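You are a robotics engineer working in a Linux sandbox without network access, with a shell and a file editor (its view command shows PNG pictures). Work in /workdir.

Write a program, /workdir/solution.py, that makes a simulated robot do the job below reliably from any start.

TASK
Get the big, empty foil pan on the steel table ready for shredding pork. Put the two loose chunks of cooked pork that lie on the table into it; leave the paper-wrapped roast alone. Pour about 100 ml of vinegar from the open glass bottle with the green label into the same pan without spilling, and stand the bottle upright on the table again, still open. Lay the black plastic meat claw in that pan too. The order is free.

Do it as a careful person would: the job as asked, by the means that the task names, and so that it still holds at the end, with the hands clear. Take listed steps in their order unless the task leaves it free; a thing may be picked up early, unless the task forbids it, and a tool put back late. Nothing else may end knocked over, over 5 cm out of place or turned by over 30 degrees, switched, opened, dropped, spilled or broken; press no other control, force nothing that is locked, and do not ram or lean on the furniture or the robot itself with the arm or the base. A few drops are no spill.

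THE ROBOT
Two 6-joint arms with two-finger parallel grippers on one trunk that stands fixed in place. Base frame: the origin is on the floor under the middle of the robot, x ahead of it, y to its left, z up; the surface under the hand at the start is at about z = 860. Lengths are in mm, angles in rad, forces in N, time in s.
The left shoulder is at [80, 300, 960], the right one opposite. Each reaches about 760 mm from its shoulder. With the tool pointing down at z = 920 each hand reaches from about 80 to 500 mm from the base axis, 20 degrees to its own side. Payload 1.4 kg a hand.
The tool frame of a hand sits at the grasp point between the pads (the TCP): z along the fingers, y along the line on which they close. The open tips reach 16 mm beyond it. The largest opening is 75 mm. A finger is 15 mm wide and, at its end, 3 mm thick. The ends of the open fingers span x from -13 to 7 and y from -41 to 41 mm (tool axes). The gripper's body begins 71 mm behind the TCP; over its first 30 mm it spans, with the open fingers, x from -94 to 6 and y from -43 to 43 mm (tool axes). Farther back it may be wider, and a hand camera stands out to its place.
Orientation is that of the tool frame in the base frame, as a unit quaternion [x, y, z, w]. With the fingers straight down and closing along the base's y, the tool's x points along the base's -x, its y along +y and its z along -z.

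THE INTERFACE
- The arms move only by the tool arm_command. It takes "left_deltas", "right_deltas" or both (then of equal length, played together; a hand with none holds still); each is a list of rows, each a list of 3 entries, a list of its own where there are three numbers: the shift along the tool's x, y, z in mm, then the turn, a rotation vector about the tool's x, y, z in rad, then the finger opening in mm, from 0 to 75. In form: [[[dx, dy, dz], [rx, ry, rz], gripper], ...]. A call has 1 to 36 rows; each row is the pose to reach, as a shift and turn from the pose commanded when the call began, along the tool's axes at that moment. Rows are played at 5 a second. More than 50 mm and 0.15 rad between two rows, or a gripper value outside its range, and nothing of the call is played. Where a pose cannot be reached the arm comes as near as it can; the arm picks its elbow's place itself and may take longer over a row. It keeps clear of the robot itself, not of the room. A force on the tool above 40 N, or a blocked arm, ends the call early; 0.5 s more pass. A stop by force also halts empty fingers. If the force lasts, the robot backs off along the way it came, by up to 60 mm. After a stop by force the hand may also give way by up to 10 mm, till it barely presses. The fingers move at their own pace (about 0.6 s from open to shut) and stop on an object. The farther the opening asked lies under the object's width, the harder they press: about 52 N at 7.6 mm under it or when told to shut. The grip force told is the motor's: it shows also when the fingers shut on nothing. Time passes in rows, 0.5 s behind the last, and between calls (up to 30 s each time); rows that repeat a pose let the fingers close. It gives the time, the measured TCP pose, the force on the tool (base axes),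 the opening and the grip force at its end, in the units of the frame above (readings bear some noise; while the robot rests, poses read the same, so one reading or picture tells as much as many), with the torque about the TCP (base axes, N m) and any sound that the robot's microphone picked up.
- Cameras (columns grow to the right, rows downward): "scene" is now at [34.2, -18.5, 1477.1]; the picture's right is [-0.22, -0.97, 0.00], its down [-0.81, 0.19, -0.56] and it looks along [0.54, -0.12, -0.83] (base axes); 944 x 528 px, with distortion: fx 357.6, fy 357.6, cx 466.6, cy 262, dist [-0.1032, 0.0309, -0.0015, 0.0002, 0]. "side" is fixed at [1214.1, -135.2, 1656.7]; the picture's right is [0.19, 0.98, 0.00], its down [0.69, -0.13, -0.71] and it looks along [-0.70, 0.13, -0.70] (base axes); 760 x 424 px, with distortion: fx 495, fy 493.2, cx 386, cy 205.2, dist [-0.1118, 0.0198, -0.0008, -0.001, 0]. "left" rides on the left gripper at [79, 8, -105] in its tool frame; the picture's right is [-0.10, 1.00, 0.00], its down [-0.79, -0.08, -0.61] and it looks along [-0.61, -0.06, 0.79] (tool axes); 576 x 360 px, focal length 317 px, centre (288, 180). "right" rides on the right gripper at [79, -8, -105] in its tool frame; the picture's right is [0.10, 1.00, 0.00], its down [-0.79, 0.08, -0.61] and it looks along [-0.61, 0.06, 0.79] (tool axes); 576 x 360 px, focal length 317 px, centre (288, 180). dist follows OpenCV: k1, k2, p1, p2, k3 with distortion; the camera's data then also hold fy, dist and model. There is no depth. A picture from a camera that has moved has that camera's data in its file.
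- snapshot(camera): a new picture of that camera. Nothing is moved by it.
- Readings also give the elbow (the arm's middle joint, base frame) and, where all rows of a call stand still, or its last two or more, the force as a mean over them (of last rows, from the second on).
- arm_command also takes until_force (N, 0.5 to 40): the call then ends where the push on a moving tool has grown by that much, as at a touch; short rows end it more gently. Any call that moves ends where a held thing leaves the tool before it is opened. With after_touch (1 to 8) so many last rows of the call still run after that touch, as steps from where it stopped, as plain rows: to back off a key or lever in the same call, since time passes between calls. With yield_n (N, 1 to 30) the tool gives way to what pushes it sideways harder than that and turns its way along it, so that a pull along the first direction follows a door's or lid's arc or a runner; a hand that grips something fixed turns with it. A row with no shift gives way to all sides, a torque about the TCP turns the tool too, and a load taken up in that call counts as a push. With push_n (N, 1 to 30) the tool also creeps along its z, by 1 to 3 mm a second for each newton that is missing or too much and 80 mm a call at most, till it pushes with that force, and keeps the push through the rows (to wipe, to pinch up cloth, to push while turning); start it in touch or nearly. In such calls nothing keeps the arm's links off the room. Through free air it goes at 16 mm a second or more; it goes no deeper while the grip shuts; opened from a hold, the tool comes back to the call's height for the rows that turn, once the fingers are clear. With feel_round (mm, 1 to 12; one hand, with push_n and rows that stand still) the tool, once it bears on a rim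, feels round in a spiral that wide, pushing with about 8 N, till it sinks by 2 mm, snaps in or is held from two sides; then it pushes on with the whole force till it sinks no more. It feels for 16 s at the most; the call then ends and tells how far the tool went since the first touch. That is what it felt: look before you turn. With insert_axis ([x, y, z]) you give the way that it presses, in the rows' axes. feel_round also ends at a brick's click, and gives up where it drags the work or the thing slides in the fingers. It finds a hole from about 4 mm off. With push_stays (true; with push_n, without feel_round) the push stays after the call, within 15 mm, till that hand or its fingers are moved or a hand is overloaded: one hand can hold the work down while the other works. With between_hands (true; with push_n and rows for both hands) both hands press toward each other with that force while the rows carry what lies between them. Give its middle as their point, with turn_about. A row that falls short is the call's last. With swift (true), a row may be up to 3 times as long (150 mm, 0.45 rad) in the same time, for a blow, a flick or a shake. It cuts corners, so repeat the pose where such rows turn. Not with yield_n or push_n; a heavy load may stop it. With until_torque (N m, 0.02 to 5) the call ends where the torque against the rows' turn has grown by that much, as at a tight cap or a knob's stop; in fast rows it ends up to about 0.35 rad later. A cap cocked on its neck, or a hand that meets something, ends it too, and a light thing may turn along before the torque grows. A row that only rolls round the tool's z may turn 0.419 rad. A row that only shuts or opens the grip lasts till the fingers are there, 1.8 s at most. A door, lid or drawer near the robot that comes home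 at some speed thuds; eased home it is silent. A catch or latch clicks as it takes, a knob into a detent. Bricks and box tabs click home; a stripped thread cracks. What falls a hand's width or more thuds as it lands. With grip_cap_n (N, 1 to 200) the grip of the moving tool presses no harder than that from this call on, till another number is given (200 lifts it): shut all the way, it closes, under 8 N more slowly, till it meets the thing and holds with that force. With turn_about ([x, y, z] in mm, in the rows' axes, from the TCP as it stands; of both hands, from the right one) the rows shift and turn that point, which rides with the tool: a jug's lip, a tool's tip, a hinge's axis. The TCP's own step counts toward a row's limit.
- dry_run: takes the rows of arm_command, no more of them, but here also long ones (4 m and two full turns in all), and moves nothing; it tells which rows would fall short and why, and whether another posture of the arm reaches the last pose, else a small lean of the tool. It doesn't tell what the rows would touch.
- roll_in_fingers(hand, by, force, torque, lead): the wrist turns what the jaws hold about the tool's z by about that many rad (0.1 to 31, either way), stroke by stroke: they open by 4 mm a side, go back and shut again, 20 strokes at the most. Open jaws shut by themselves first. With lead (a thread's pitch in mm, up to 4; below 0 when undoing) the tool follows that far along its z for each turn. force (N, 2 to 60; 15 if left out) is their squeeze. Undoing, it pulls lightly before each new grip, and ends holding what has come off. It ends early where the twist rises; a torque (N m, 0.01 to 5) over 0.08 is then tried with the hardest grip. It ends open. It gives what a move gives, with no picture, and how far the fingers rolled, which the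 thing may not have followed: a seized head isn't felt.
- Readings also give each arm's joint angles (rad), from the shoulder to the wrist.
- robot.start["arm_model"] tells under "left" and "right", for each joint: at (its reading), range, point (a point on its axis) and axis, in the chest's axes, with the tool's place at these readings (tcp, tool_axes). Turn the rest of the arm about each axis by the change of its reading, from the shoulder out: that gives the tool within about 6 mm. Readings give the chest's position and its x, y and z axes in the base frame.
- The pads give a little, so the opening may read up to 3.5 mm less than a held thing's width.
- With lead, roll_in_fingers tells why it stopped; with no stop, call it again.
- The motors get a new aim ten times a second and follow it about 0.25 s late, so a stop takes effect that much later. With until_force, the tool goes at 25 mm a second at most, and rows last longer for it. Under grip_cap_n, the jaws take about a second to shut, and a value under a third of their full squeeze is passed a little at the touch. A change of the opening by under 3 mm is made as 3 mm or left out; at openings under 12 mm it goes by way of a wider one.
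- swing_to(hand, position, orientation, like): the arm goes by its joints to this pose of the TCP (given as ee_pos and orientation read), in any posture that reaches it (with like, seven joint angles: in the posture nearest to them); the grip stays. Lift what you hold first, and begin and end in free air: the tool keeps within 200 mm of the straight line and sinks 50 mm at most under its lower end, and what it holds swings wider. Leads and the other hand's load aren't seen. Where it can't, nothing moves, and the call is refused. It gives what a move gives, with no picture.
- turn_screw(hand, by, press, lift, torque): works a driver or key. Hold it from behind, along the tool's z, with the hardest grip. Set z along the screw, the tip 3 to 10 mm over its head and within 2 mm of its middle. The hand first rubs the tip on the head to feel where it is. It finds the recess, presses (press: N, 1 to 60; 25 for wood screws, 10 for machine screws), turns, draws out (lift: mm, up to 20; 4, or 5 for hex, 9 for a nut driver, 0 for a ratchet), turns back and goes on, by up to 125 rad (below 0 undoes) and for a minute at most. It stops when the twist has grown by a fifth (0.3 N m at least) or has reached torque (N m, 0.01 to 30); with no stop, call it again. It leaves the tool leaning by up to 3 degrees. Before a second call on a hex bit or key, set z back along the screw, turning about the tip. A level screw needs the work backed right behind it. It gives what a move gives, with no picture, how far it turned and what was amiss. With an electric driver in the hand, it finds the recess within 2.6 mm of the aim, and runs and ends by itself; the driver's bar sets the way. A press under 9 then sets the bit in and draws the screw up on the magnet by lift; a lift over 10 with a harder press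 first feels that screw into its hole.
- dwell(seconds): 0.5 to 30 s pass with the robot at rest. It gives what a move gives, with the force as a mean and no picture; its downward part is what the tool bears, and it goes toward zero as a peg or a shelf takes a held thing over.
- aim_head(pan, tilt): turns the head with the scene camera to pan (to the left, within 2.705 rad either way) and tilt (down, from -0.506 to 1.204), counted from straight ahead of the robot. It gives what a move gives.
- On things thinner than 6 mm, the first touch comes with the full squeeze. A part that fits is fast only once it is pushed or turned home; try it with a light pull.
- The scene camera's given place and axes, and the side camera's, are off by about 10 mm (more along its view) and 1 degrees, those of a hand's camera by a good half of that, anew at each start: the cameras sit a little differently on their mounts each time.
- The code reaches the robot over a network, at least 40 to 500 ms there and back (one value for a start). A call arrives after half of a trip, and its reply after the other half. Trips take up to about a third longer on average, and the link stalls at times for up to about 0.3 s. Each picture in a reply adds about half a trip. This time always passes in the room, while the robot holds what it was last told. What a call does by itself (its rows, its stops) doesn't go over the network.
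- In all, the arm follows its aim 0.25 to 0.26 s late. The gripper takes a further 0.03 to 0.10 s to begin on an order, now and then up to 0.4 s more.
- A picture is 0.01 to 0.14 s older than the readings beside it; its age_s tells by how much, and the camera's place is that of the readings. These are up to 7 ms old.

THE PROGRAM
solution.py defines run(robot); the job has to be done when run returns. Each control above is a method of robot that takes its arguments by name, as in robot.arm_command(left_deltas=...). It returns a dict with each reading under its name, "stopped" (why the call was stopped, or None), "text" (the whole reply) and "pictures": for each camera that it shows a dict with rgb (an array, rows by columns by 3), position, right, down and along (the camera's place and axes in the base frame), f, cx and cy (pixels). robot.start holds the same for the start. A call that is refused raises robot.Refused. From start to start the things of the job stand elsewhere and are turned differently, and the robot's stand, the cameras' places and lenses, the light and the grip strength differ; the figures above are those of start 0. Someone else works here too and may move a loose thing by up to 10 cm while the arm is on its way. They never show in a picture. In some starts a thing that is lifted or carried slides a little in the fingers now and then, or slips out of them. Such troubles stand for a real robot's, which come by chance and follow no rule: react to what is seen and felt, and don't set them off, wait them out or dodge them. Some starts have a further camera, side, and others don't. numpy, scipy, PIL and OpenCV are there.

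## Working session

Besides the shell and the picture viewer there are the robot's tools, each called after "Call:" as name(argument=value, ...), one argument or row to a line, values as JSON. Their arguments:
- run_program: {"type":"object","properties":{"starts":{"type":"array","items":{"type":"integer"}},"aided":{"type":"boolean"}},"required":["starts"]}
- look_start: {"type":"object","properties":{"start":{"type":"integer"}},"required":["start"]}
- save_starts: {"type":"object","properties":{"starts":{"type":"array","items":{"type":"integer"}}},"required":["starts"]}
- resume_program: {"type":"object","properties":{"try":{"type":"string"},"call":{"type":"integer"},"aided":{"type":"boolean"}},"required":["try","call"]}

Start 0 reads:
time: 0.0
left_ee_pos: [306.1, 298.0, 885.1]
left_orientation: [0.003, 1.0, -0.003, 0.001]
left_force: [-0.2, -1.1, 0.3]
left_ft_torque: [-0.01, -0.01, -0.01]
left_gripper_width: 75.1
left_finger_force: 0.0
left_joint angles: [0.003, 0.138, 0.0, 2.063, 0.937, 1.564, -0.003]
left_elbow: [115.9, 299.9, 1221.0]
right_ee_pos: [307.0, -298.1, 884.6]
right_orientation: [-0.004, 1.0, 0.004, 0.004]
right_force: [0.8, 0.0, -0.1]
right_ft_torque: [0.03, 0.03, -0.03]
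right_gripper_width: 75.1
right_finger_force: 0.0
right_joint angles: [0.005, 0.138, 0.0, 2.066, 0.932, 1.564, -0.005]
right_elbow: [116.1, -300.0, 1221.9]
chest position: [0.1, -0.0, 960.0]
chest axes: [[1.0, 0.0, 0.0], [0.0, 1.0, 0.0], [0.0, 0.0, 1.0]]
head pan, tilt: [-0.225, 0.981]
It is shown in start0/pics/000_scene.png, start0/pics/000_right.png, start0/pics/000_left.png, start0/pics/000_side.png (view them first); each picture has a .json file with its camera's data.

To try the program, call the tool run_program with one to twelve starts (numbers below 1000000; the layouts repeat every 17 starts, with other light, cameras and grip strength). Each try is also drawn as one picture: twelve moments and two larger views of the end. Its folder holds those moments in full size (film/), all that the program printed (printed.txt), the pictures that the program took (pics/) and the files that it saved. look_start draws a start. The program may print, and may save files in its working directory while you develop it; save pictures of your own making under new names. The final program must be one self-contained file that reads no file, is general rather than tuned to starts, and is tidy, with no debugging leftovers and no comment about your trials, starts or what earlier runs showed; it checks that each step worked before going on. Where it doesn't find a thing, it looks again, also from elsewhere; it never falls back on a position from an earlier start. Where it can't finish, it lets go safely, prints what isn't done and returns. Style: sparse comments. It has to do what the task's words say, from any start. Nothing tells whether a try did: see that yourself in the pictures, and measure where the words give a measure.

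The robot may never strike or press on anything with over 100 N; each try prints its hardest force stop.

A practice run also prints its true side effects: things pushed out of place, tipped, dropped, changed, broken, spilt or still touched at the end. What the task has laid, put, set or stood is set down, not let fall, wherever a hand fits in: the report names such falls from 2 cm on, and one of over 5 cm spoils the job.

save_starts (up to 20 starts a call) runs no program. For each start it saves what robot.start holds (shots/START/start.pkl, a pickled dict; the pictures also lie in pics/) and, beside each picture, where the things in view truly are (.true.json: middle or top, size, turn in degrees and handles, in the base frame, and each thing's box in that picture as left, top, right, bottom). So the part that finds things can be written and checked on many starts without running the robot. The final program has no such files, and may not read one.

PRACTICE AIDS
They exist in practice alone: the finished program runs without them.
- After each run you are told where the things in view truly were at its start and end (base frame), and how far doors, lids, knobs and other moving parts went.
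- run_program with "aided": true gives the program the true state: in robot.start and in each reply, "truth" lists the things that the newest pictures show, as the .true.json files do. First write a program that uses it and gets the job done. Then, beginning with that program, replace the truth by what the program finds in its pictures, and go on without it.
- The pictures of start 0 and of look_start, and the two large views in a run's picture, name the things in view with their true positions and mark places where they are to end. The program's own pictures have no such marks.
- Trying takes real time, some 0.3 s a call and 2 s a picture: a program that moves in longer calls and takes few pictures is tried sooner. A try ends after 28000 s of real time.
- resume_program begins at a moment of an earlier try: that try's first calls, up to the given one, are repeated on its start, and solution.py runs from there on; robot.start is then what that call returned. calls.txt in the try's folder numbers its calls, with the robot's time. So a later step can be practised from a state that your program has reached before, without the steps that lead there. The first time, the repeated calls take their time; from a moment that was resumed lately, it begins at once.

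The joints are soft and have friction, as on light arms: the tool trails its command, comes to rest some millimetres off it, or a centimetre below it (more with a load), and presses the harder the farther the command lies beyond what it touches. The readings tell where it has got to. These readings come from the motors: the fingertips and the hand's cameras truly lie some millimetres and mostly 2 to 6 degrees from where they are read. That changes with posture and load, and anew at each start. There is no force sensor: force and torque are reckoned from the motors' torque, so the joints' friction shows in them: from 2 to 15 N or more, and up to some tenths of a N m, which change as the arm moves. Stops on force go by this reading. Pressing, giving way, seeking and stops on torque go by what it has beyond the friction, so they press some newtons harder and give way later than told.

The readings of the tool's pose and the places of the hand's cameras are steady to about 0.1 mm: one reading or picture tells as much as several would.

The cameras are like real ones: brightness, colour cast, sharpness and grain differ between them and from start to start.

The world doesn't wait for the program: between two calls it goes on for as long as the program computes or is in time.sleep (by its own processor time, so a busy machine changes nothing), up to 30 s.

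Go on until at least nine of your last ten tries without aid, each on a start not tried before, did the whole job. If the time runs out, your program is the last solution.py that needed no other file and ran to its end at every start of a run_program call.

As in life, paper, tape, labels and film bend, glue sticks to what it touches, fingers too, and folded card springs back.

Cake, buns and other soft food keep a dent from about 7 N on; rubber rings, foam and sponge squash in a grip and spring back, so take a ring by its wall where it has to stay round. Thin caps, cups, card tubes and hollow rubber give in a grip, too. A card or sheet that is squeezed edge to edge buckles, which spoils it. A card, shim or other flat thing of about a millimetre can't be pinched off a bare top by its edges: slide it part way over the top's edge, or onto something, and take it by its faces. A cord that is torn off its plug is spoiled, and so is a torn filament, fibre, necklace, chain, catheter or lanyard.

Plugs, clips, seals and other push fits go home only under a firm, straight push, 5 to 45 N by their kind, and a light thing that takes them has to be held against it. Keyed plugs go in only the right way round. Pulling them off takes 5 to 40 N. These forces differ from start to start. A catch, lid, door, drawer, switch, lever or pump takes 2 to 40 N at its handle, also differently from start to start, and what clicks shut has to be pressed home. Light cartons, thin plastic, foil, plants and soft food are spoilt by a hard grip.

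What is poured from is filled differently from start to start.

```bash
cd /workdir; ls -laR . | head -60; for f in start0/pics/*.json; do echo $f; cat $f; echo; done; nproc; free -g; python3 -c "import cv2, scipy, numpy; print(cv2.__version__, scipy.__version__, numpy.__version__)"; pip list 2>/dev/null
```

```text
.:
total 16
drwxr-xr-x  4 agent agent 4096 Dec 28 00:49 .
drwxr-xr-x 22 root  root  4096 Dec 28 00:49 ..
drwxr-xr-x  2 agent agent 4096 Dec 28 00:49 pics
drwxr-xr-x  3 agent agent 4096 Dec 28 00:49 start0

./pics:
total 8
drwxr-xr-x 2 agent agent 4096 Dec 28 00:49 .
drwxr-xr-x 4 agent agent 4096 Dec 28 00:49 ..

./start0:
total 12
drwxr-xr-x 3 agent agent 4096 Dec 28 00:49 .
drwxr-xr-x 4 agent agent 4096 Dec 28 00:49 ..
drwxr-xr-x 2 agent agent 4096 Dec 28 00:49 pics

./start0/pics:
total 1796
drwxr-xr-x 2 agent agent   4096 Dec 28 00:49 .
drwxr-xr-x 3 agent agent   4096 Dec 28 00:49 ..
-rw-r--r-- 1 agent agent    195 Jan  1  1970 000_left.json
-rw-r--r-- 1 agent agent 288237 Jan  1  1970 000_left.png
-rw-r--r-- 1 agent agent    193 Jan  1  1970 000_right.json
-rw-r--r-- 1 agent agent 270472 Jan  1  1970 000_right.png
-rw-r--r-- 1 agent agent    275 Jan  1  1970 000_scene.json
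-rw-r--r-- 1 agent agent 755375 Jan  1  1970 000_scene.png
-rw-r--r-- 1 agent agent    276 Jan  1  1970 000_side.json
-rw-r--r-- 1 agent agent 487765 Jan  1  1970 000_side.png
start0/pics/000_left.json
{"position": [226.7, 307.3, 990.5], "right": [0.104, 0.9946, -0.0067], "down": [0.7857, -0.078, 0.6136], "along": [0.6097, -0.0691, -0.7896], "f": 316.9, "cx": 288.0, "cy": 180.0, "age_s": 0.087}
start0/pics/000_right.json
{"position": [227.6, -307.7, 988.1], "right": [-0.1071, 0.9943, 0.007], "down": [0.7821, 0.08, 0.6181], "along": [0.6139, 0.0717, -0.7861], "f": 316.9, "cx": 288.0, "cy": 180.0, "age_s": 0.064}
start0/pics/000_scene.json
{"position": [34.2, -18.5, 1477.1], "right": [-0.2235, -0.9747, 0.0], "down": [-0.8098, 0.1857, -0.5565], "along": [0.5424, -0.1244, -0.8308], "f": 357.6, "cx": 466.6, "cy": 262.0, "fy": 357.6, "dist": [-0.1032, 0.0309, -0.0015, 0.0002, 0], "model": "radial", "age_s": 0.085}
start0/pics/000_side.json
{"position": [1214.1, -135.2, 1656.7], "right": [0.1892, 0.9819, 0.0], "down": [0.6917, -0.1333, -0.7098], "along": [-0.6969, 0.1343, -0.7044], "f": 495.0, "cx": 386.0, "cy": 205.2, "fy": 493.2, "dist": [-0.1118, 0.0198, -0.0008, -0.001, 0], "model": "radial", "age_s": 0.069}
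2
               total        used        free      shared  buff/cache   available
Mem:               3           0           3           0           0           3
Swap:              0           0           0
4.12.0 1.16.1 2.3.5
```

View /workdir/start0/pics/000_scene.png

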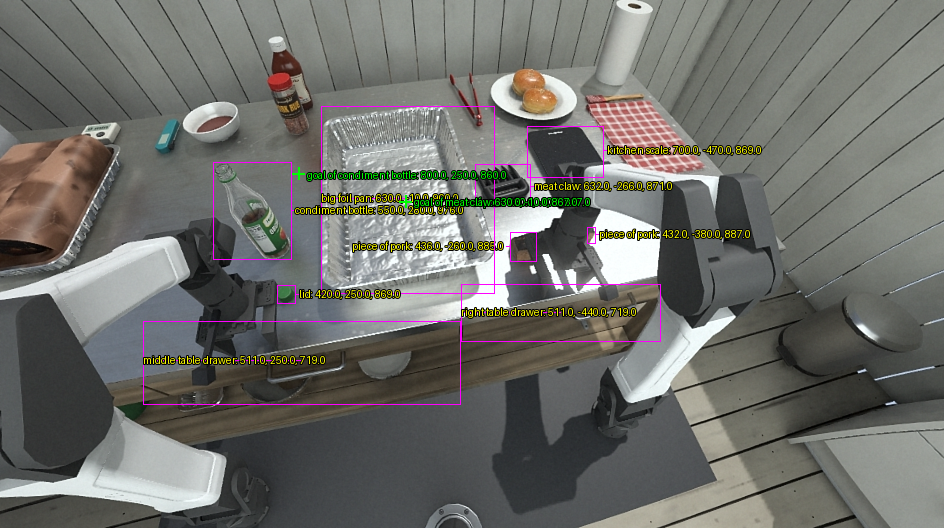

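View /workdir/start0/pics/000_right.png

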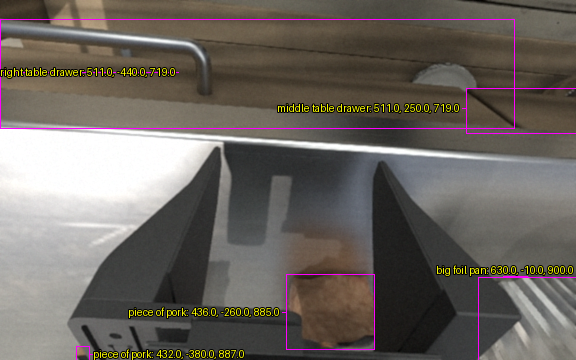

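View /workdir/start0/pics/000_left.png

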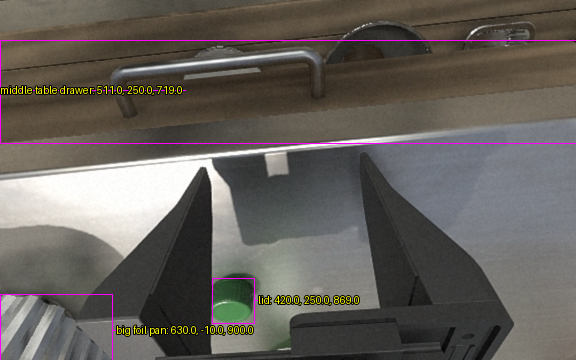

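View /workdir/start0/pics/000_side.png

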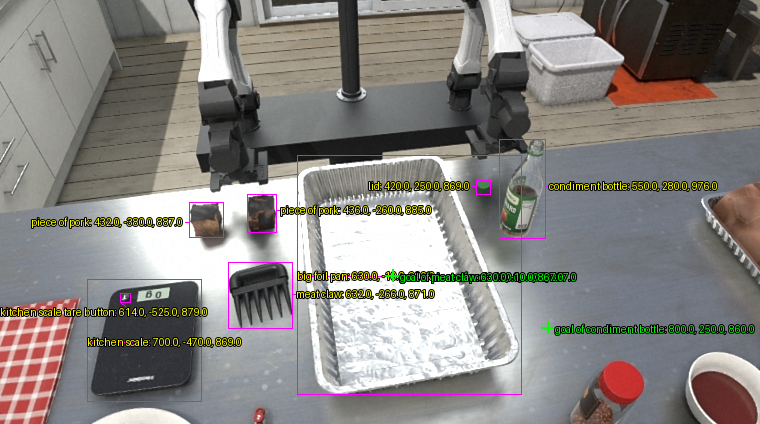

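Call:
save_starts(
  starts=[0,1,2,3,4,5,6,7,8,9,10,11,12,13,14,15,16],
)

```text
shots/0: start.pkl, pics/000_scene.true.json, pics/000_right.true.json, pics/000_left.true.json, pics/000_side.true.json
shots/1: start.pkl, pics/000_scene.true.json, pics/000_right.true.json, pics/000_left.true.json, pics/000_side.true.json
shots/2: start.pkl, pics/000_scene.true.json, pics/000_right.true.json, pics/000_left.true.json, pics/000_side.true.json
shots/3: start.pkl, pics/000_scene.true.json, pics/000_right.true.json, pics/000_left.true.json, pics/000_side.true.json
shots/4: start.pkl, pics/000_scene.true.json, pics/000_right.true.json, pics/000_left.true.json, pics/000_side.true.json
shots/5: start.pkl, pics/000_scene.true.json, pics/000_right.true.json, pics/000_left.true.json, pics/000_side.true.json
shots/6: start.pkl, pics/000_scene.true.json, pics/000_right.true.json, pics/000_left.true.json, pics/000_side.true.json
shots/7: start.pkl, pics/000_scene.true.json, pics/000_right.true.json, pics/000_left.true.json, pics/000_side.true.json
shots/8: start.pkl, pics/000_scene.true.json, pics/000_right.true.json, pics/000_left.true.json, pics/000_side.true.json
shots/9: start.pkl, pics/000_scene.true.json, pics/000_right.true.json, pics/000_left.true.json, pics/000_side.true.json
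shots/10: start.pkl, pics/000_scene.true.json, pics/000_right.true.json, pics/000_left.true.json, pics/000_side.true.json
shots/11: start.pkl, pics/000_scene.true.json, pics/000_right.true.json, pics/000_left.true.json, pics/000_side.true.json
shots/12: start.pkl, pics/000_scene.true.json, pics/000_right.true.json, pics/000_left.true.json, pics/000_side.true.json
shots/13: start.pkl, pics/000_scene.true.json, pics/000_right.true.json, pics/000_left.true.json, pics/000_side.true.json
shots/14: start.pkl, pics/000_scene.true.json, pics/000_right.true.json, pics/000_left.true.json, pics/000_side.true.json
shots/15: start.pkl, pics/000_scene.true.json, pics/000_right.true.json, pics/000_left.true.json, pics/000_side.true.json
shots/16: start.pkl, pics/000_scene.true.json, pics/000_right.true.json, pics/000_left.true.json, pics/000_side.true.json
```

```bash
cd /workdir; ls shots/0/pics; cat shots/0/pics/000_scene.true.json; echo; cat shots/0/pics/000_side.true.json; python3 -c "
import pickle
d=pickle.load(open('shots/0/start.pkl','rb'))
for k,v in d.items():
    if k=='pictures':
        for c,p in v.items(): print(c,{a:(b if a!='rgb' else b.shape) for a,b in p.items()})
    else: print(k,v)
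"
```

```text
000_left.json
000_left.png
000_left.true.json
000_right.json
000_right.png
000_right.true.json
000_scene.json
000_scene.png
000_scene.true.json
000_side.json
000_side.png
000_side.true.json
{"time_s": 0.0, "things": [{"name": "piece of pork", "centre": [436.0, -260.0, 885.0], "size": [65.0, 55.0, 49.0], "yaw": 0.0, "tilt": 0, "foot_top_z": [860.0, 909.0], "box": [510, 232, 536, 261]}, {"name": "big foil pan", "centre": [630.0, -10.0, 900.0], "size": [530.0, 330.0, 80.0], "yaw": 0.0, "tilt": 0, "foot_top_z": [860.0, 940.0], "box": [321, 106, 494, 293]}, {"name": "piece of pork", "centre": [432.0, -380.0, 887.0], "size": [55.0, 55.0, 54.0], "yaw": 0.0, "tilt": 0, "foot_top_z": [860.0, 914.0], "box": [587, 227, 595, 243]}, {"name": "condiment bottle", "centre": [550.0, 280.0, 976.0], "size": [66.0, 66.0, 233.0], "yaw": 0.0, "tilt": 0, "foot_top_z": [860.0, 1093.0], "box": [213, 162, 291, 259]}, {"name": "carving table", "top": [800.0, 250.0, 860.0], "size": [480.0, 2200.0], "yaw": 0.0}, {"name": "meat claw", "centre": [632.0, -266.0, 871.0], "size": [132.0, 126.0, 31.0], "yaw": 8.0, "tilt": 0, "foot_top_z": [856.0, 886.0], "handles": [[585.0, -273.0, 871.0]], "box": [475, 164, 530, 204]}, {"name": "lid", "centre": [420.0, 250.0, 869.0], "size": [32.0, 32.0, 18.0], "yaw": 0.0, "tilt": 0, "foot_top_z": [860.0, 878.0], "box": [277, 285, 295, 303]}, {"name": "middle table drawer", "centre": [511.0, 250.0, 719.0], "handles": [[290.0, 250.0, 745.0]], "moves": "slides", "axis": [-1.0, 0.0, 0.0], "now": 0.0, "shut_open": [0.0, 380.0], "box": [143, 321, 460, 404]}, {"name": "right table drawer", "centre": [511.0, -440.0, 719.0], "handles": [[290.0, -440.0, 745.0]], "moves": "slides", "axis": [-1.0, 0.0, 0.0], "now": 0.0, "shut_open": [0.0, 380.0], "box": [461, 284, 660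, 341]}, {"name": "kitchen scale tare button", "centre": [614.0, -525.0, 879.0], "handles": [[614.0, -525.0, 881.0]], "moves": "slides", "axis": [0.0, 0.0, -1.0], "now": -0.0, "shut_open": [0.0, 2.0]}, {"name": "kitchen scale", "centre": [700.0, -470.0, 869.0], "size": [170.0, 220.0, 18.0], "yaw": -90.0, "tilt": 0, "foot_top_z": [860.0, 878.0], "box": [527, 126, 603, 177]}]}
{"time_s": 0.0, "things": [{"name": "piece of pork", "centre": [436.0, -260.0, 885.0], "size": [65.0, 55.0, 49.0], "yaw": 0.0, "tilt": 0, "foot_top_z": [860.0, 909.0], "box": [247, 194, 276, 232]}, {"name": "big foil pan", "centre": [630.0, -10.0, 900.0], "size": [530.0, 330.0, 80.0], "yaw": 0.0, "tilt": 0, "foot_top_z": [860.0, 940.0], "box": [297, 155, 521, 394]}, {"name": "piece of pork", "centre": [432.0, -380.0, 887.0], "size": [55.0, 55.0, 54.0], "yaw": 0.0, "tilt": 0, "foot_top_z": [860.0, 914.0], "box": [189, 202, 223, 237]}, {"name": "condiment bottle", "centre": [550.0, 280.0, 976.0], "size": [66.0, 66.0, 233.0], "yaw": 0.0, "tilt": 0, "foot_top_z": [860.0, 1093.0], "box": [499, 139, 545, 238]}, {"name": "carving table", "top": [800.0, 250.0, 860.0], "size": [480.0, 2200.0], "yaw": 0.0}, {"name": "meat claw", "centre": [632.0, -266.0, 871.0], "size": [132.0, 126.0, 31.0], "yaw": 8.0, "tilt": 0, "foot_top_z": [856.0, 886.0], "handles": [[585.0, -273.0, 871.0]], "box": [228, 262, 292, 328]}, {"name": "lid", "centre": [420.0, 250.0, 869.0], "size": [32.0, 32.0, 18.0], "yaw": 0.0, "tilt": 0, "foot_top_z": [860.0, 878.0], "box": [476, 180, 490, 194]}, {"name": "middle table drawer", "centre": [511.0, 250.0, 719.0], "handles": [[290.0, 250.0, 745.0]], "moves": "slides", "axis": [-1.0, 0.0, 0.0], "now": 0.0, "shut_open": [0.0, 380.0]}, {"name": "right table drawer", "centre": [511.0, -440.0, 719.0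], "handles": [[290.0, -440.0, 745.0]], "moves": "slides", "axis": [-1.0, 0.0, 0.0], "now": 0.0, "shut_open": [0.0, 380.0]}, {"name": "kitchen scale tare button", "centre": [614.0, -525.0, 879.0], "handles": [[614.0, -525.0, 881.0]], "moves": "slides", "axis": [0.0, 0.0, -1.0], "now": -0.0, "shut_open": [0.0, 2.0], "box": [120, 293, 130, 302]}, {"name": "kitchen scale", "centre": [700.0, -470.0, 869.0], "size": [170.0, 220.0, 18.0], "yaw": -90.0, "tilt": 0, "foot_top_z": [860.0, 878.0], "box": [87, 279, 201, 401]}]}stopped None
text time: 0.0
left_ee_pos: [306.1, 298.0, 885.1]
left_orientation: [0.003, 1.0, -0.003, 0.001]
left_force: [-0.2, -1.1, 0.3]
left_ft_torque: [-0.01, -0.01, -0.01]
left_gripper_width: 75.1
left_finger_force: 0.0
left_joint angles: [0.003, 0.138, 0.0, 2.063, 0.937, 1.564, -0.003]
left_elbow: [115.9, 299.9, 1221.0]
right_ee_pos: [307.0, -298.1, 884.6]
right_orientation: [-0.004, 1.0, 0.004, 0.004]
right_force: [0.8, 0.0, -0.1]
right_ft_torque: [0.03, 0.03, -0.03]
right_gripper_width: 75.1
right_finger_force: 0.0
right_joint angles: [0.005, 0.138, 0.0, 2.066, 0.932, 1.564, -0.005]
right_elbow: [116.1, -300.0, 1221.9]
chest position: [0.1, -0.0, 960.0]
chest axes: [[1.0, 0.0, 0.0], [0.0, 1.0, 0.0], [0.0, 0.0, 1.0]]
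head pan, tilt: [-0.225, 0.981]
time 0.0
left_ee_pos [306.1, 298.0, 885.1]
left_orientation [0.003, 1.0, -0.003, 0.001]
left_force [-0.2, -1.1, 0.3]
left_ft_torque [-0.01, -0.01, -0.01]
left_gripper_width 75.1
left_finger_force 0.0
left_joint angles [0.003, 0.138, 0.0, 2.063, 0.937, 1.564, -0.003]
left_elbow [115.9, 299.9, 1221.0]
right_ee_pos [307.0, -298.1, 884.6]
right_orientation [-0.004, 1.0, 0.004, 0.004]
right_force [0.8, 0.0, -0.1]
right_ft_torque [0.03, 0.03, -0.03]
right_gripper_width 75.1
right_finger_force 0.0
right_joint angles [0.005, 0.138, 0.0, 2.066, 0.932, 1.564, -0.005]
right_elbow [116.1, -300.0, 1221.9]
chest position [0.1, -0.0, 960.0]
chest axes [[1.0, 0.0, 0.0], [0.0, 1.0, 0.0], [0.0, 0.0, 1.0]]
head pan, tilt [-0.225, 0.981]
scene {'position': array([  34.2,  -18.5, 1477.1]), 'right': array([-0.2235, -0.9747,  0.    ]), 'down': array([-0.8098,  0.1857, -0.5565]), 'along': array([ 0.5424, -0.1244, -0.8308]), 'f': 357.6, 'cx': 466.6, 'cy': 262.0, 'fy': 357.6, 'dist': array([-0.1032,  0.0309, -0.0015,  0.0002,  0.    ]), 'model': 'radial', 'age_s': 0.085, 'rgb': (528, 944, 3)}
right {'position': array([ 227.6, -307.7,  988.1]), 'right': array([-0.1071,  0.9943,  0.007 ]), 'down': array([0.7821, 0.08  , 0.6181]), 'along': array([ 0.6139,  0.0717, -0.7861]), 'f': 316.9, 'cx': 288.0, 'cy': 180.0, 'age_s': 0.064, 'rgb': (360, 576, 3)}
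left {'position': array([226.7, 307.3, 990.5]), 'right': array([ 0.104 ,  0.9946, -0.0067]), 'down': array([ 0.7857, -0.078 ,  0.6136]), 'along': array([ 0.6097, -0.0691, -0.7896]), 'f': 316.9, 'cx': 288.0, 'cy': 180.0, 'age_s': 0.087, 'rgb': (360, 576, 3)}
side {'position': array([1214.1, -135.2, 1656.7]), 'right': array([0.1892, 0.9819, 0.    ]), 'down': array([ 0.6917, -0.1333, -0.7098]), 'along': array([-0.6969,  0.1343, -0.7044]), 'f': 495.0, 'cx': 386.0, 'cy': 205.2, 'fy': 493.2, 'dist': array([-0.1118,  0.0198, -0.0008, -0.001 ,  0.    ]), 'model': 'radial', 'age_s': 0.069, 'rgb': (424, 760, 3)}
arm_model {'left': {'at': [0.00384, 0.13788, 0.0, 2.0635, 0.93811, 1.56312, -0.00314], 'range': [[-2.58309, 3.01942], [-1.53589, 2.05949], [0.0, 0.0], [0.03491, 3.05433], [-1.53589, 1.53589], [0.03491, 3.10669], [-2.05949, 2.05949]], 'point': [[60.0, 300.0, -40.9], [80.0, 299.9, 0.0], [80.0, 299.9, 0.0], [116.3, 299.8, 261.5], [349.5, 298.9, 165.5], [389.2, 298.7, 91.6], [349.8, 298.6, 56.2]], 'axis': [[0.0, 0.0, -1.0], [0.0038, 1.0, 0.0], [0.0, 0.0, 0.0], [0.0038, 1.0, 0.0], [0.0038, 1.0, 0.0], [1.0, -0.0038, 0.0022], [-0.0021, 0.0078, 1.0]], 'slides': [False, False, False, False, False, False, False], 'tcp': [306.1, 297.9, -74.9], 'tool_axes': [[-1.0, 0.007, -0.0022], [0.0071, 0.9999, -0.0078], [0.0021, -0.0078, -1.0]]}, 'right': {'at': [0.00454, 0.13718, 0.0, 2.0656, 0.93131, 1.56451, -0.00471], 'range': [[-2.58309, 3.01942], [-1.53589, 2.05949], [0.0, 0.0], [0.03491, 3.05433], [-1.53589, 1.53589], [0.03491, 3.10669], [-2.05949, 2.05949]], 'point': [[60.0, -300.0, -40.9], [80.0, -299.9, 0.0], [80.0, -299.9, 0.0], [116.1, -299.7, 261.5], [349.2, -298.6, 165.2], [389.3, -298.5, 91.5], [350.0, -298.4, 55.9]], 'axis': [[0.0, 0.0, 1.0], [-0.0046, 1.0, 0.0], [0.0, 0.0, 0.0],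 [-0.0046, 1.0, 0.0], [-0.0046, 1.0, 0.0], [-1.0, -0.0046, -0.0075], [0.0075, 0.0064, -1.0]], 'slides': [False, False, False, False, False, False, False], 'tcp': [307.0, -298.0, -75.4], 'tool_axes': [[-0.9999, -0.0094, -0.0075], [-0.0095, 0.9999, 0.0063], [0.0075, 0.0064, -1.0]]}}
```

```bash
cd /workdir; cat > summ.py <<'E'
import json,pickle,sys,glob
for s in range(17):
    d=pickle.load(open(f'shots/{s}/start.pkl','rb'))
    th={}
    for f in glob.glob(f'shots/{s}/pics/*.true.json'):
        for t in json.load(open(f))['things']:
            th[(t['name'],tuple(t.get('centre',t.get('top'))))]=t
    print('==',s,list(d['pictures']),d['left_ee_pos'],d['right_ee_pos'],d['chest position'],d['head pan, tilt'])
    for (n,c),t in sorted(th.items()):
        if 'drawer' in n or 'tare' in n: continue
        print('   ',n,c,t.get('size'),t.get('yaw'),t.get('foot_top_z'),t.get('handles',''))
E
python3 summ.py
python3 -c "
from PIL import Image
for k,r in enumerate([range(0,6),range(6,12),range(12,17)]):
    im=Image.new('RGB',(944*2,528*3))
    for i,s in enumerate(r):
        im.paste(Image.open(f'shots/{s}/pics/000_scene.png'),((i%2)*944,(i//2)*528))
    im.save(f'/tmp/m{k}.png')
"
```

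```text
== 0 ['scene', 'right', 'left', 'side'] [306.1, 298.0, 885.1] [307.0, -298.1, 884.6] [0.1, -0.0, 960.0] [-0.225, 0.981]
    big foil pan (630.0, -10.0, 900.0) [530.0, 330.0, 80.0] 0.0 [860.0, 940.0] 
    carving table (800.0, 250.0, 860.0) [480.0, 2200.0] 0.0 None 
    condiment bottle (550.0, 280.0, 976.0) [66.0, 66.0, 233.0] 0.0 [860.0, 1093.0] 
    kitchen scale (700.0, -470.0, 869.0) [170.0, 220.0, 18.0] -90.0 [860.0, 878.0] 
    lid (420.0, 250.0, 869.0) [32.0, 32.0, 18.0] 0.0 [860.0, 878.0] 
    meat claw (632.0, -266.0, 871.0) [132.0, 126.0, 31.0] 8.0 [856.0, 886.0] [[585.0, -273.0, 871.0]]
    piece of pork (432.0, -380.0, 887.0) [55.0, 55.0, 54.0] 0.0 [860.0, 914.0] 
    piece of pork (436.0, -260.0, 885.0) [65.0, 55.0, 49.0] 0.0 [860.0, 909.0] 
== 1 ['scene', 'right', 'left', 'side'] [308.0, 298.2, 886.0] [306.8, -302.5, 884.4] [0.1, -0.1, 959.9] [-0.089, 0.948]
    big foil pan (630.0, -10.0, 900.0) [530.0, 330.0, 80.0] 0.0 [860.0, 940.0] 
    carving table (800.0, 250.0, 860.0) [480.0, 2200.0] 0.0 None 
    condiment bottle (550.0, 280.0, 976.0) [66.0, 66.0, 233.0] 0.0 [860.0, 1093.0] 
    kitchen scale (700.0, -470.0, 869.0) [170.0, 220.0, 18.0] -90.0 [860.0, 878.0] 
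    lid (420.0, 250.0, 869.0) [32.0, 32.0, 18.0] 0.0 [860.0, 878.0] 
    meat claw (632.0, -266.0, 871.0) [132.0, 126.0, 31.0] 8.0 [856.0, 886.0] [[585.0, -273.0, 871.0]]
    piece of pork (432.0, -380.0, 887.0) [55.0, 55.0, 54.0] 0.0 [860.0, 914.0] 
    piece of pork (436.0, -260.0, 885.0) [65.0, 55.0, 49.0] 0.0 [860.0, 909.0] 
== 2 ['scene', 'right', 'left', 'side'] [306.7, 301.7, 885.5] [306.7, -300.6, 884.7] [0.2, -0.2, 960.0] [-0.01, 0.939]
    big foil pan (630.0, -10.0, 900.0) [530.0, 330.0, 80.0] 0.0 [860.0, 940.0] 
    carving table (800.0, 250.0, 860.0) [480.0, 2200.0] 0.0 None 
    condiment bottle (550.0, 280.0, 976.0) [66.0, 66.0, 233.0] 0.0 [860.0, 1093.0] 
    kitchen scale (700.0, -470.0, 869.0) [170.0, 220.0, 18.0] -90.0 [860.0, 878.0] 
    lid (420.0, 250.0, 869.0) [32.0, 32.0, 18.0] 0.0 [860.0, 878.0] 
    meat claw (632.0, -266.0, 871.0) [132.0, 126.0, 31.0] 8.0 [856.0, 886.0] [[585.0, -273.0, 871.0]]
    piece of pork (432.0, -380.0, 887.0) [55.0, 55.0, 54.0] 0.0 [860.0, 914.0] 
    piece of pork (436.0, -260.0, 885.0) [65.0, 55.0, 49.0] 0.0 [860.0, 909.0] 
== 3 ['scene', 'right', 'left', 'side'] [306.1, 302.6, 885.0] [303.2, -299.9, 884.4] [-0.1, -0.1, 959.9] [0.089, 0.724]
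    big foil pan (630.0, -10.0, 900.0) [530.0, 330.0, 80.0] 0.0 [860.0, 940.0] 
    carving table (800.0, 250.0, 860.0) [480.0, 2200.0] 0.0 None 
    condiment bottle (550.0, 280.0, 976.0) [66.0, 66.0, 233.0] 0.0 [860.0, 1093.0] 
    kitchen scale (700.0, -470.0, 869.0) [170.0, 220.0, 18.0] -90.0 [860.0, 878.0] 
    lid (420.0, 250.0, 869.0) [32.0, 32.0, 18.0] 0.0 [860.0, 878.0] 
    meat claw (632.0, -266.0, 871.0) [132.0, 126.0, 31.0] 8.0 [856.0, 886.0] [[585.0, -273.0, 871.0]]
    piece of pork (432.0, -380.0, 887.0) [55.0, 55.0, 54.0] 0.0 [860.0, 914.0] 
    piece of pork (436.0, -260.0, 885.0) [65.0, 55.0, 49.0] 0.0 [860.0, 909.0] 
== 4 ['scene', 'right', 'left', 'side'] [306.0, 301.6, 885.2] [306.4, -300.5, 884.5] [0.0, 0.1, 960.1] [-0.089, 0.929]
    big foil pan (630.0, -10.0, 900.0) [530.0, 330.0, 80.0] 0.0 [860.0, 940.0] 
    carving table (800.0, 250.0, 860.0) [480.0, 2200.0] 0.0 None 
    condiment bottle (550.0, 280.0, 976.0) [66.0, 66.0, 233.0] 0.0 [860.0, 1093.0] 
    kitchen scale (700.0, -470.0, 869.0) [170.0, 220.0, 18.0] -90.0 [860.0, 878.0] 
    lid (420.0, 250.0, 869.0) [32.0, 32.0, 18.0] 0.0 [860.0, 878.0] 
    meat claw (632.0, -266.0, 871.0) [132.0, 126.0, 31.0] 8.0 [856.0, 886.0] [[585.0, -273.0, 871.0]]
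    piece of pork (432.0, -380.0, 887.0) [55.0, 55.0, 54.0] 0.0 [860.0, 914.0] 
    piece of pork (436.0, -260.0, 885.0) [65.0, 55.0, 49.0] 0.0 [860.0, 909.0] 
== 5 ['scene', 'right', 'left', 'side'] [374.7, 405.7, 885.8] [306.1, -299.7, 884.3] [0.0, 0.0, 960.0] [-0.045, 0.764]
    big foil pan (630.0, 90.0, 900.0) [530.0, 330.0, 80.0] 0.0 [860.0, 940.0] 
    carving table (800.0, 350.0, 860.0) [480.0, 2200.0] 0.0 None 
    condiment bottle (550.0, 380.0, 976.0) [66.0, 66.0, 233.0] 0.0 [860.0, 1093.0] 
    kitchen scale (700.0, -370.0, 869.0) [170.0, 220.0, 18.0] -90.0 [860.0, 878.0] 
    lid (420.0, 350.0, 869.0) [32.0, 32.0, 18.0] 0.0 [860.0, 878.0] 
    meat claw (632.0, -166.0, 871.0) [132.0, 126.0, 31.0] 8.0 [856.0, 886.0] [[585.0, -173.0, 871.0]]
    piece of pork (432.0, -280.0, 887.0) [55.0, 55.0, 54.0] 0.0 [860.0, 914.0] 
    piece of pork (436.0, -160.0, 885.0) [65.0, 55.0, 49.0] 0.0 [860.0, 909.0] 
== 6 ['scene', 'right', 'left', 'side'] [307.3, 300.6, 885.0] [305.8, -297.6, 884.3] [-0.1, 0.2, 960.2] [0.106, 0.812]
    big foil pan (630.0, -10.0, 900.0) [530.0, 330.0, 80.0] 0.0 [860.0, 940.0] 
    carving table (800.0, 250.0, 860.0) [480.0, 2200.0] 0.0 None 
    condiment bottle (550.0, 280.0, 976.0) [66.0, 66.0, 233.0] 0.0 [860.0, 1093.0] 
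    kitchen scale (700.0, -470.0, 869.0) [170.0, 220.0, 18.0] -90.0 [860.0, 878.0] 
    lid (420.0, 250.0, 869.0) [32.0, 32.0, 18.0] 0.0 [860.0, 878.0] 
    meat claw (632.0, -266.0, 871.0) [132.0, 126.0, 31.0] 8.0 [856.0, 886.0] [[585.0, -273.0, 871.0]]
    piece of pork (432.0, -380.0, 887.0) [55.0, 55.0, 54.0] 0.0 [860.0, 914.0] 
    piece of pork (436.0, -260.0, 885.0) [65.0, 55.0, 49.0] 0.0 [860.0, 909.0] 
== 7 ['scene', 'right', 'left', 'side'] [302.1, 298.1, 889.6] [307.2, -300.4, 884.4] [-0.0, -0.1, 960.0] [-0.164, 0.864]
    big foil pan (630.0, -10.0, 900.0) [530.0, 330.0, 80.0] 0.0 [860.0, 940.0] 
    carving table (800.0, 250.0, 860.0) [480.0, 2200.0] 0.0 None 
    condiment bottle (550.0, 280.0, 976.0) [66.0, 66.0, 233.0] 0.0 [860.0, 1093.0] 
    kitchen scale (700.0, -470.0, 869.0) [170.0, 220.0, 18.0] -90.0 [860.0, 878.0] 
    lid (420.0, 250.0, 869.0) [32.0, 32.0, 18.0] 0.0 [860.0, 878.0] 
    meat claw (632.0, -266.0, 871.0) [132.0, 126.0, 31.0] 8.0 [856.0, 886.0] [[585.0, -273.0, 871.0]]
    piece of pork (432.0, -380.0, 887.0) [55.0, 55.0, 54.0] 0.0 [860.0, 914.0] 
    piece of pork (436.0, -260.0, 885.0) [65.0, 55.0, 49.0] 0.0 [860.0, 909.0] 
== 8 ['scene', 'right', 'left', 'side'] [307.8, 299.9, 885.1] [306.1, -301.1, 884.4] [-0.1, -0.1, 960.1] [-0.009, 0.81]
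    big foil pan (630.0, -10.0, 900.0) [530.0, 330.0, 80.0] 0.0 [860.0, 940.0] 
    carving table (800.0, 250.0, 860.0) [480.0, 2200.0] 0.0 None 
    condiment bottle (550.0, 280.0, 976.0) [66.0, 66.0, 233.0] 0.0 [860.0, 1093.0] 
    kitchen scale (700.0, -470.0, 869.0) [170.0, 220.0, 18.0] -90.0 [860.0, 878.0] 
    lid (420.0, 250.0, 869.0) [32.0, 32.0, 18.0] 0.0 [860.0, 878.0] 
    meat claw (632.0, -266.0, 871.0) [132.0, 126.0, 31.0] 8.0 [856.0, 886.0] [[585.0, -273.0, 871.0]]
    piece of pork (432.0, -380.0, 887.0) [55.0, 55.0, 54.0] 0.0 [860.0, 914.0] 
    piece of pork (436.0, -260.0, 885.0) [65.0, 55.0, 49.0] 0.0 [860.0, 909.0] 
== 9 ['scene', 'right', 'left', 'side'] [378.8, 409.1, 885.6] [307.1, -297.7, 884.4] [0.0, -0.1, 960.0] [0.222, 0.871]
    big foil pan (630.0, 90.0, 900.0) [530.0, 330.0, 80.0] 0.0 [860.0, 940.0] 
    carving table (800.0, 350.0, 860.0) [480.0, 2200.0] 0.0 None 
    condiment bottle (550.0, 380.0, 976.0) [66.0, 66.0, 233.0] 0.0 [860.0, 1093.0] 
    kitchen scale (700.0, -370.0, 869.0) [170.0, 220.0, 18.0] -90.0 [860.0, 878.0] 
    lid (420.0, 350.0, 869.0) [32.0, 32.0, 18.0] 0.0 [860.0, 878.0] 
    meat claw (632.0, -166.0, 871.0) [132.0, 126.0, 31.0] 8.0 [856.0, 886.0] [[585.0, -173.0, 871.0]]
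    piece of pork (432.0, -280.0, 887.0) [55.0, 55.0, 54.0] 0.0 [860.0, 914.0] 
    piece of pork (436.0, -160.0, 885.0) [65.0, 55.0, 49.0] 0.0 [860.0, 909.0] 
== 10 ['scene', 'right', 'left', 'side'] [307.5, 297.8, 885.4] [305.3, -300.0, 884.6] [0.1, -0.0, 960.1] [-0.188, 1.049]
    big foil pan (630.0, -10.0, 900.0) [530.0, 330.0, 80.0] 0.0 [860.0, 940.0] 
    carving table (800.0, 250.0, 860.0) [480.0, 2200.0] 0.0 None 
    condiment bottle (550.0, 280.0, 976.0) [66.0, 66.0, 233.0] 0.0 [860.0, 1093.0] 
    kitchen scale (700.0, -470.0, 869.0) [170.0, 220.0, 18.0] -90.0 [860.0, 878.0] 
    lid (420.0, 250.0, 869.0) [32.0, 32.0, 18.0] 0.0 [860.0, 878.0] 
    meat claw (632.0, -266.0, 871.0) [132.0, 126.0, 31.0] 8.0 [856.0, 886.0] [[585.0, -273.0, 871.0]]
    piece of pork (432.0, -380.0, 887.0) [55.0, 55.0, 54.0] 0.0 [860.0, 914.0] 
    piece of pork (436.0, -260.0, 885.0) [65.0, 55.0, 49.0] 0.0 [860.0, 909.0] 
== 11 ['scene', 'right', 'left', 'side'] [305.5, 302.3, 887.1] [305.4, -298.1, 884.5] [0.2, 0.0, 960.0] [0.091, 0.89]
    big foil pan (630.0, -10.0, 900.0) [530.0, 330.0, 80.0] 0.0 [860.0, 940.0] 
    carving table (800.0, 250.0, 860.0) [480.0, 2200.0] 0.0 None 
    condiment bottle (550.0, 280.0, 976.0) [66.0, 66.0, 233.0] 0.0 [860.0, 1093.0] 
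    kitchen scale (700.0, -470.0, 869.0) [170.0, 220.0, 18.0] -90.0 [860.0, 878.0] 
    lid (420.0, 250.0, 869.0) [32.0, 32.0, 18.0] 0.0 [860.0, 878.0] 
    meat claw (632.0, -266.0, 871.0) [132.0, 126.0, 31.0] 8.0 [856.0, 886.0] [[585.0, -273.0, 871.0]]
    piece of pork (432.0, -380.0, 887.0) [55.0, 55.0, 54.0] 0.0 [860.0, 914.0] 
    piece of pork (436.0, -260.0, 885.0) [65.0, 55.0, 49.0] 0.0 [860.0, 909.0] 
== 12 ['scene', 'right', 'left', 'side'] [398.4, 296.9, 884.6] [292.5, -376.0, 883.8] [-0.0, -0.0, 960.1] [-0.033, 0.904]
    big foil pan (630.0, -110.0, 900.0) [530.0, 330.0, 80.0] 0.0 [860.0, 940.0] 
    carving table (800.0, 150.0, 860.0) [480.0, 2200.0] 0.0 None 
    condiment bottle (550.0, 180.0, 976.0) [66.0, 66.0, 233.0] 0.0 [860.0, 1093.0] 
    lid (420.0, 150.0, 869.0) [32.0, 32.0, 18.0] 0.0 [860.0, 878.0] 
    meat claw (632.0, -366.0, 871.0) [132.0, 126.0, 31.0] 8.0 [856.0, 886.0] [[585.0, -373.0, 871.0]]
    piece of pork (432.0, -480.0, 887.0) [55.0, 55.0, 54.0] 0.0 [860.0, 914.0] 
    piece of pork (436.0, -360.0, 885.0) [65.0, 55.0, 49.0] 0.0 [860.0, 909.0] 
== 13 ['scene', 'right', 'left', 'side'] [378.3, 409.3, 885.6] [306.5, -298.2, 884.6] [0.0, -0.1, 960.0] [0.017, 0.841]
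    big foil pan (630.0, 90.0, 900.0) [530.0, 330.0, 80.0] 0.0 [860.0, 940.0] 
    carving table (800.0, 350.0, 860.0) [480.0, 2200.0] 0.0 None 
    condiment bottle (550.0, 380.0, 976.0) [66.0, 66.0, 233.0] 0.0 [860.0, 1093.0] 
    kitchen scale (700.0, -370.0, 869.0) [170.0, 220.0, 18.0] -90.0 [860.0, 878.0] 
    lid (420.0, 350.0, 869.0) [32.0, 32.0, 18.0] 0.0 [860.0, 878.0] 
    meat claw (632.0, -166.0, 871.0) [132.0, 126.0, 31.0] 8.0 [856.0, 886.0] [[585.0, -173.0, 871.0]]
    piece of pork (432.0, -280.0, 887.0) [55.0, 55.0, 54.0] 0.0 [860.0, 914.0] 
    piece of pork (436.0, -160.0, 885.0) [65.0, 55.0, 49.0] 0.0 [860.0, 909.0] 
== 14 ['scene', 'right', 'left', 'side'] [307.4, 299.7, 884.6] [305.3, -302.4, 884.3] [0.1, 0.1, 960.3] [-0.084, 0.911]
    big foil pan (630.0, -10.0, 900.0) [530.0, 330.0, 80.0] 0.0 [860.0, 940.0] 
    carving table (800.0, 250.0, 860.0) [480.0, 2200.0] 0.0 None 
    condiment bottle (550.0, 280.0, 976.0) [66.0, 66.0, 233.0] 0.0 [860.0, 1093.0] 
    kitchen scale (700.0, -470.0, 869.0) [170.0, 220.0, 18.0] -90.0 [860.0, 878.0] 
    lid (420.0, 250.0, 869.0) [32.0, 32.0, 18.0] 0.0 [860.0, 878.0] 
    meat claw (632.0, -266.0, 871.0) [132.0, 126.0, 31.0] 8.0 [856.0, 886.0] [[585.0, -273.0, 871.0]]
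    piece of pork (432.0, -380.0, 887.0) [55.0, 55.0, 54.0] 0.0 [860.0, 914.0] 
    piece of pork (436.0, -260.0, 885.0) [65.0, 55.0, 49.0] 0.0 [860.0, 909.0] 
== 15 ['scene', 'right', 'left', 'side'] [304.9, 301.4, 884.5] [305.7, -300.5, 884.3] [0.0, -0.0, 960.1] [0.148, 0.833]
    big foil pan (630.0, -10.0, 900.0) [530.0, 330.0, 80.0] 0.0 [860.0, 940.0] 
    carving table (800.0, 250.0, 860.0) [480.0, 2200.0] 0.0 None 
    condiment bottle (550.0, 280.0, 976.0) [66.0, 66.0, 233.0] 0.0 [860.0, 1093.0] 
    kitchen scale (700.0, -470.0, 869.0) [170.0, 220.0, 18.0] -90.0 [860.0, 878.0] 
    lid (420.0, 250.0, 869.0) [32.0, 32.0, 18.0] 0.0 [860.0, 878.0] 
    meat claw (632.0, -266.0, 871.0) [132.0, 126.0, 31.0] 8.0 [856.0, 886.0] [[585.0, -273.0, 871.0]]
    piece of pork (432.0, -380.0, 887.0) [55.0, 55.0, 54.0] 0.0 [860.0, 914.0] 
    piece of pork (436.0, -260.0, 885.0) [65.0, 55.0, 49.0] 0.0 [860.0, 909.0] 
== 16 ['scene', 'right', 'left', 'side'] [306.9, 300.7, 884.6] [306.9, -300.5, 884.4] [0.0, 0.2, 959.9] [-0.22, 0.759]
    big foil pan (630.0, -10.0, 900.0) [530.0, 330.0, 80.0] 0.0 [860.0, 940.0] 
    carving table (800.0, 250.0, 860.0) [480.0, 2200.0] 0.0 None 
    condiment bottle (550.0, 280.0, 976.0) [66.0, 66.0, 233.0] 0.0 [860.0, 1093.0] 
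    kitchen scale (700.0, -470.0, 869.0) [170.0, 220.0, 18.0] -90.0 [860.0, 878.0] 
    lid (420.0, 250.0, 869.0) [32.0, 32.0, 18.0] 0.0 [860.0, 878.0] 
    meat claw (632.0, -266.0, 871.0) [132.0, 126.0, 31.0] 8.0 [856.0, 886.0] [[585.0, -273.0, 871.0]]
    piece of pork (432.0, -380.0, 887.0) [55.0, 55.0, 54.0] 0.0 [860.0, 914.0] 
    piece of pork (436.0, -260.0, 885.0) [65.0, 55.0, 49.0] 0.0 [860.0, 909.0] 
```

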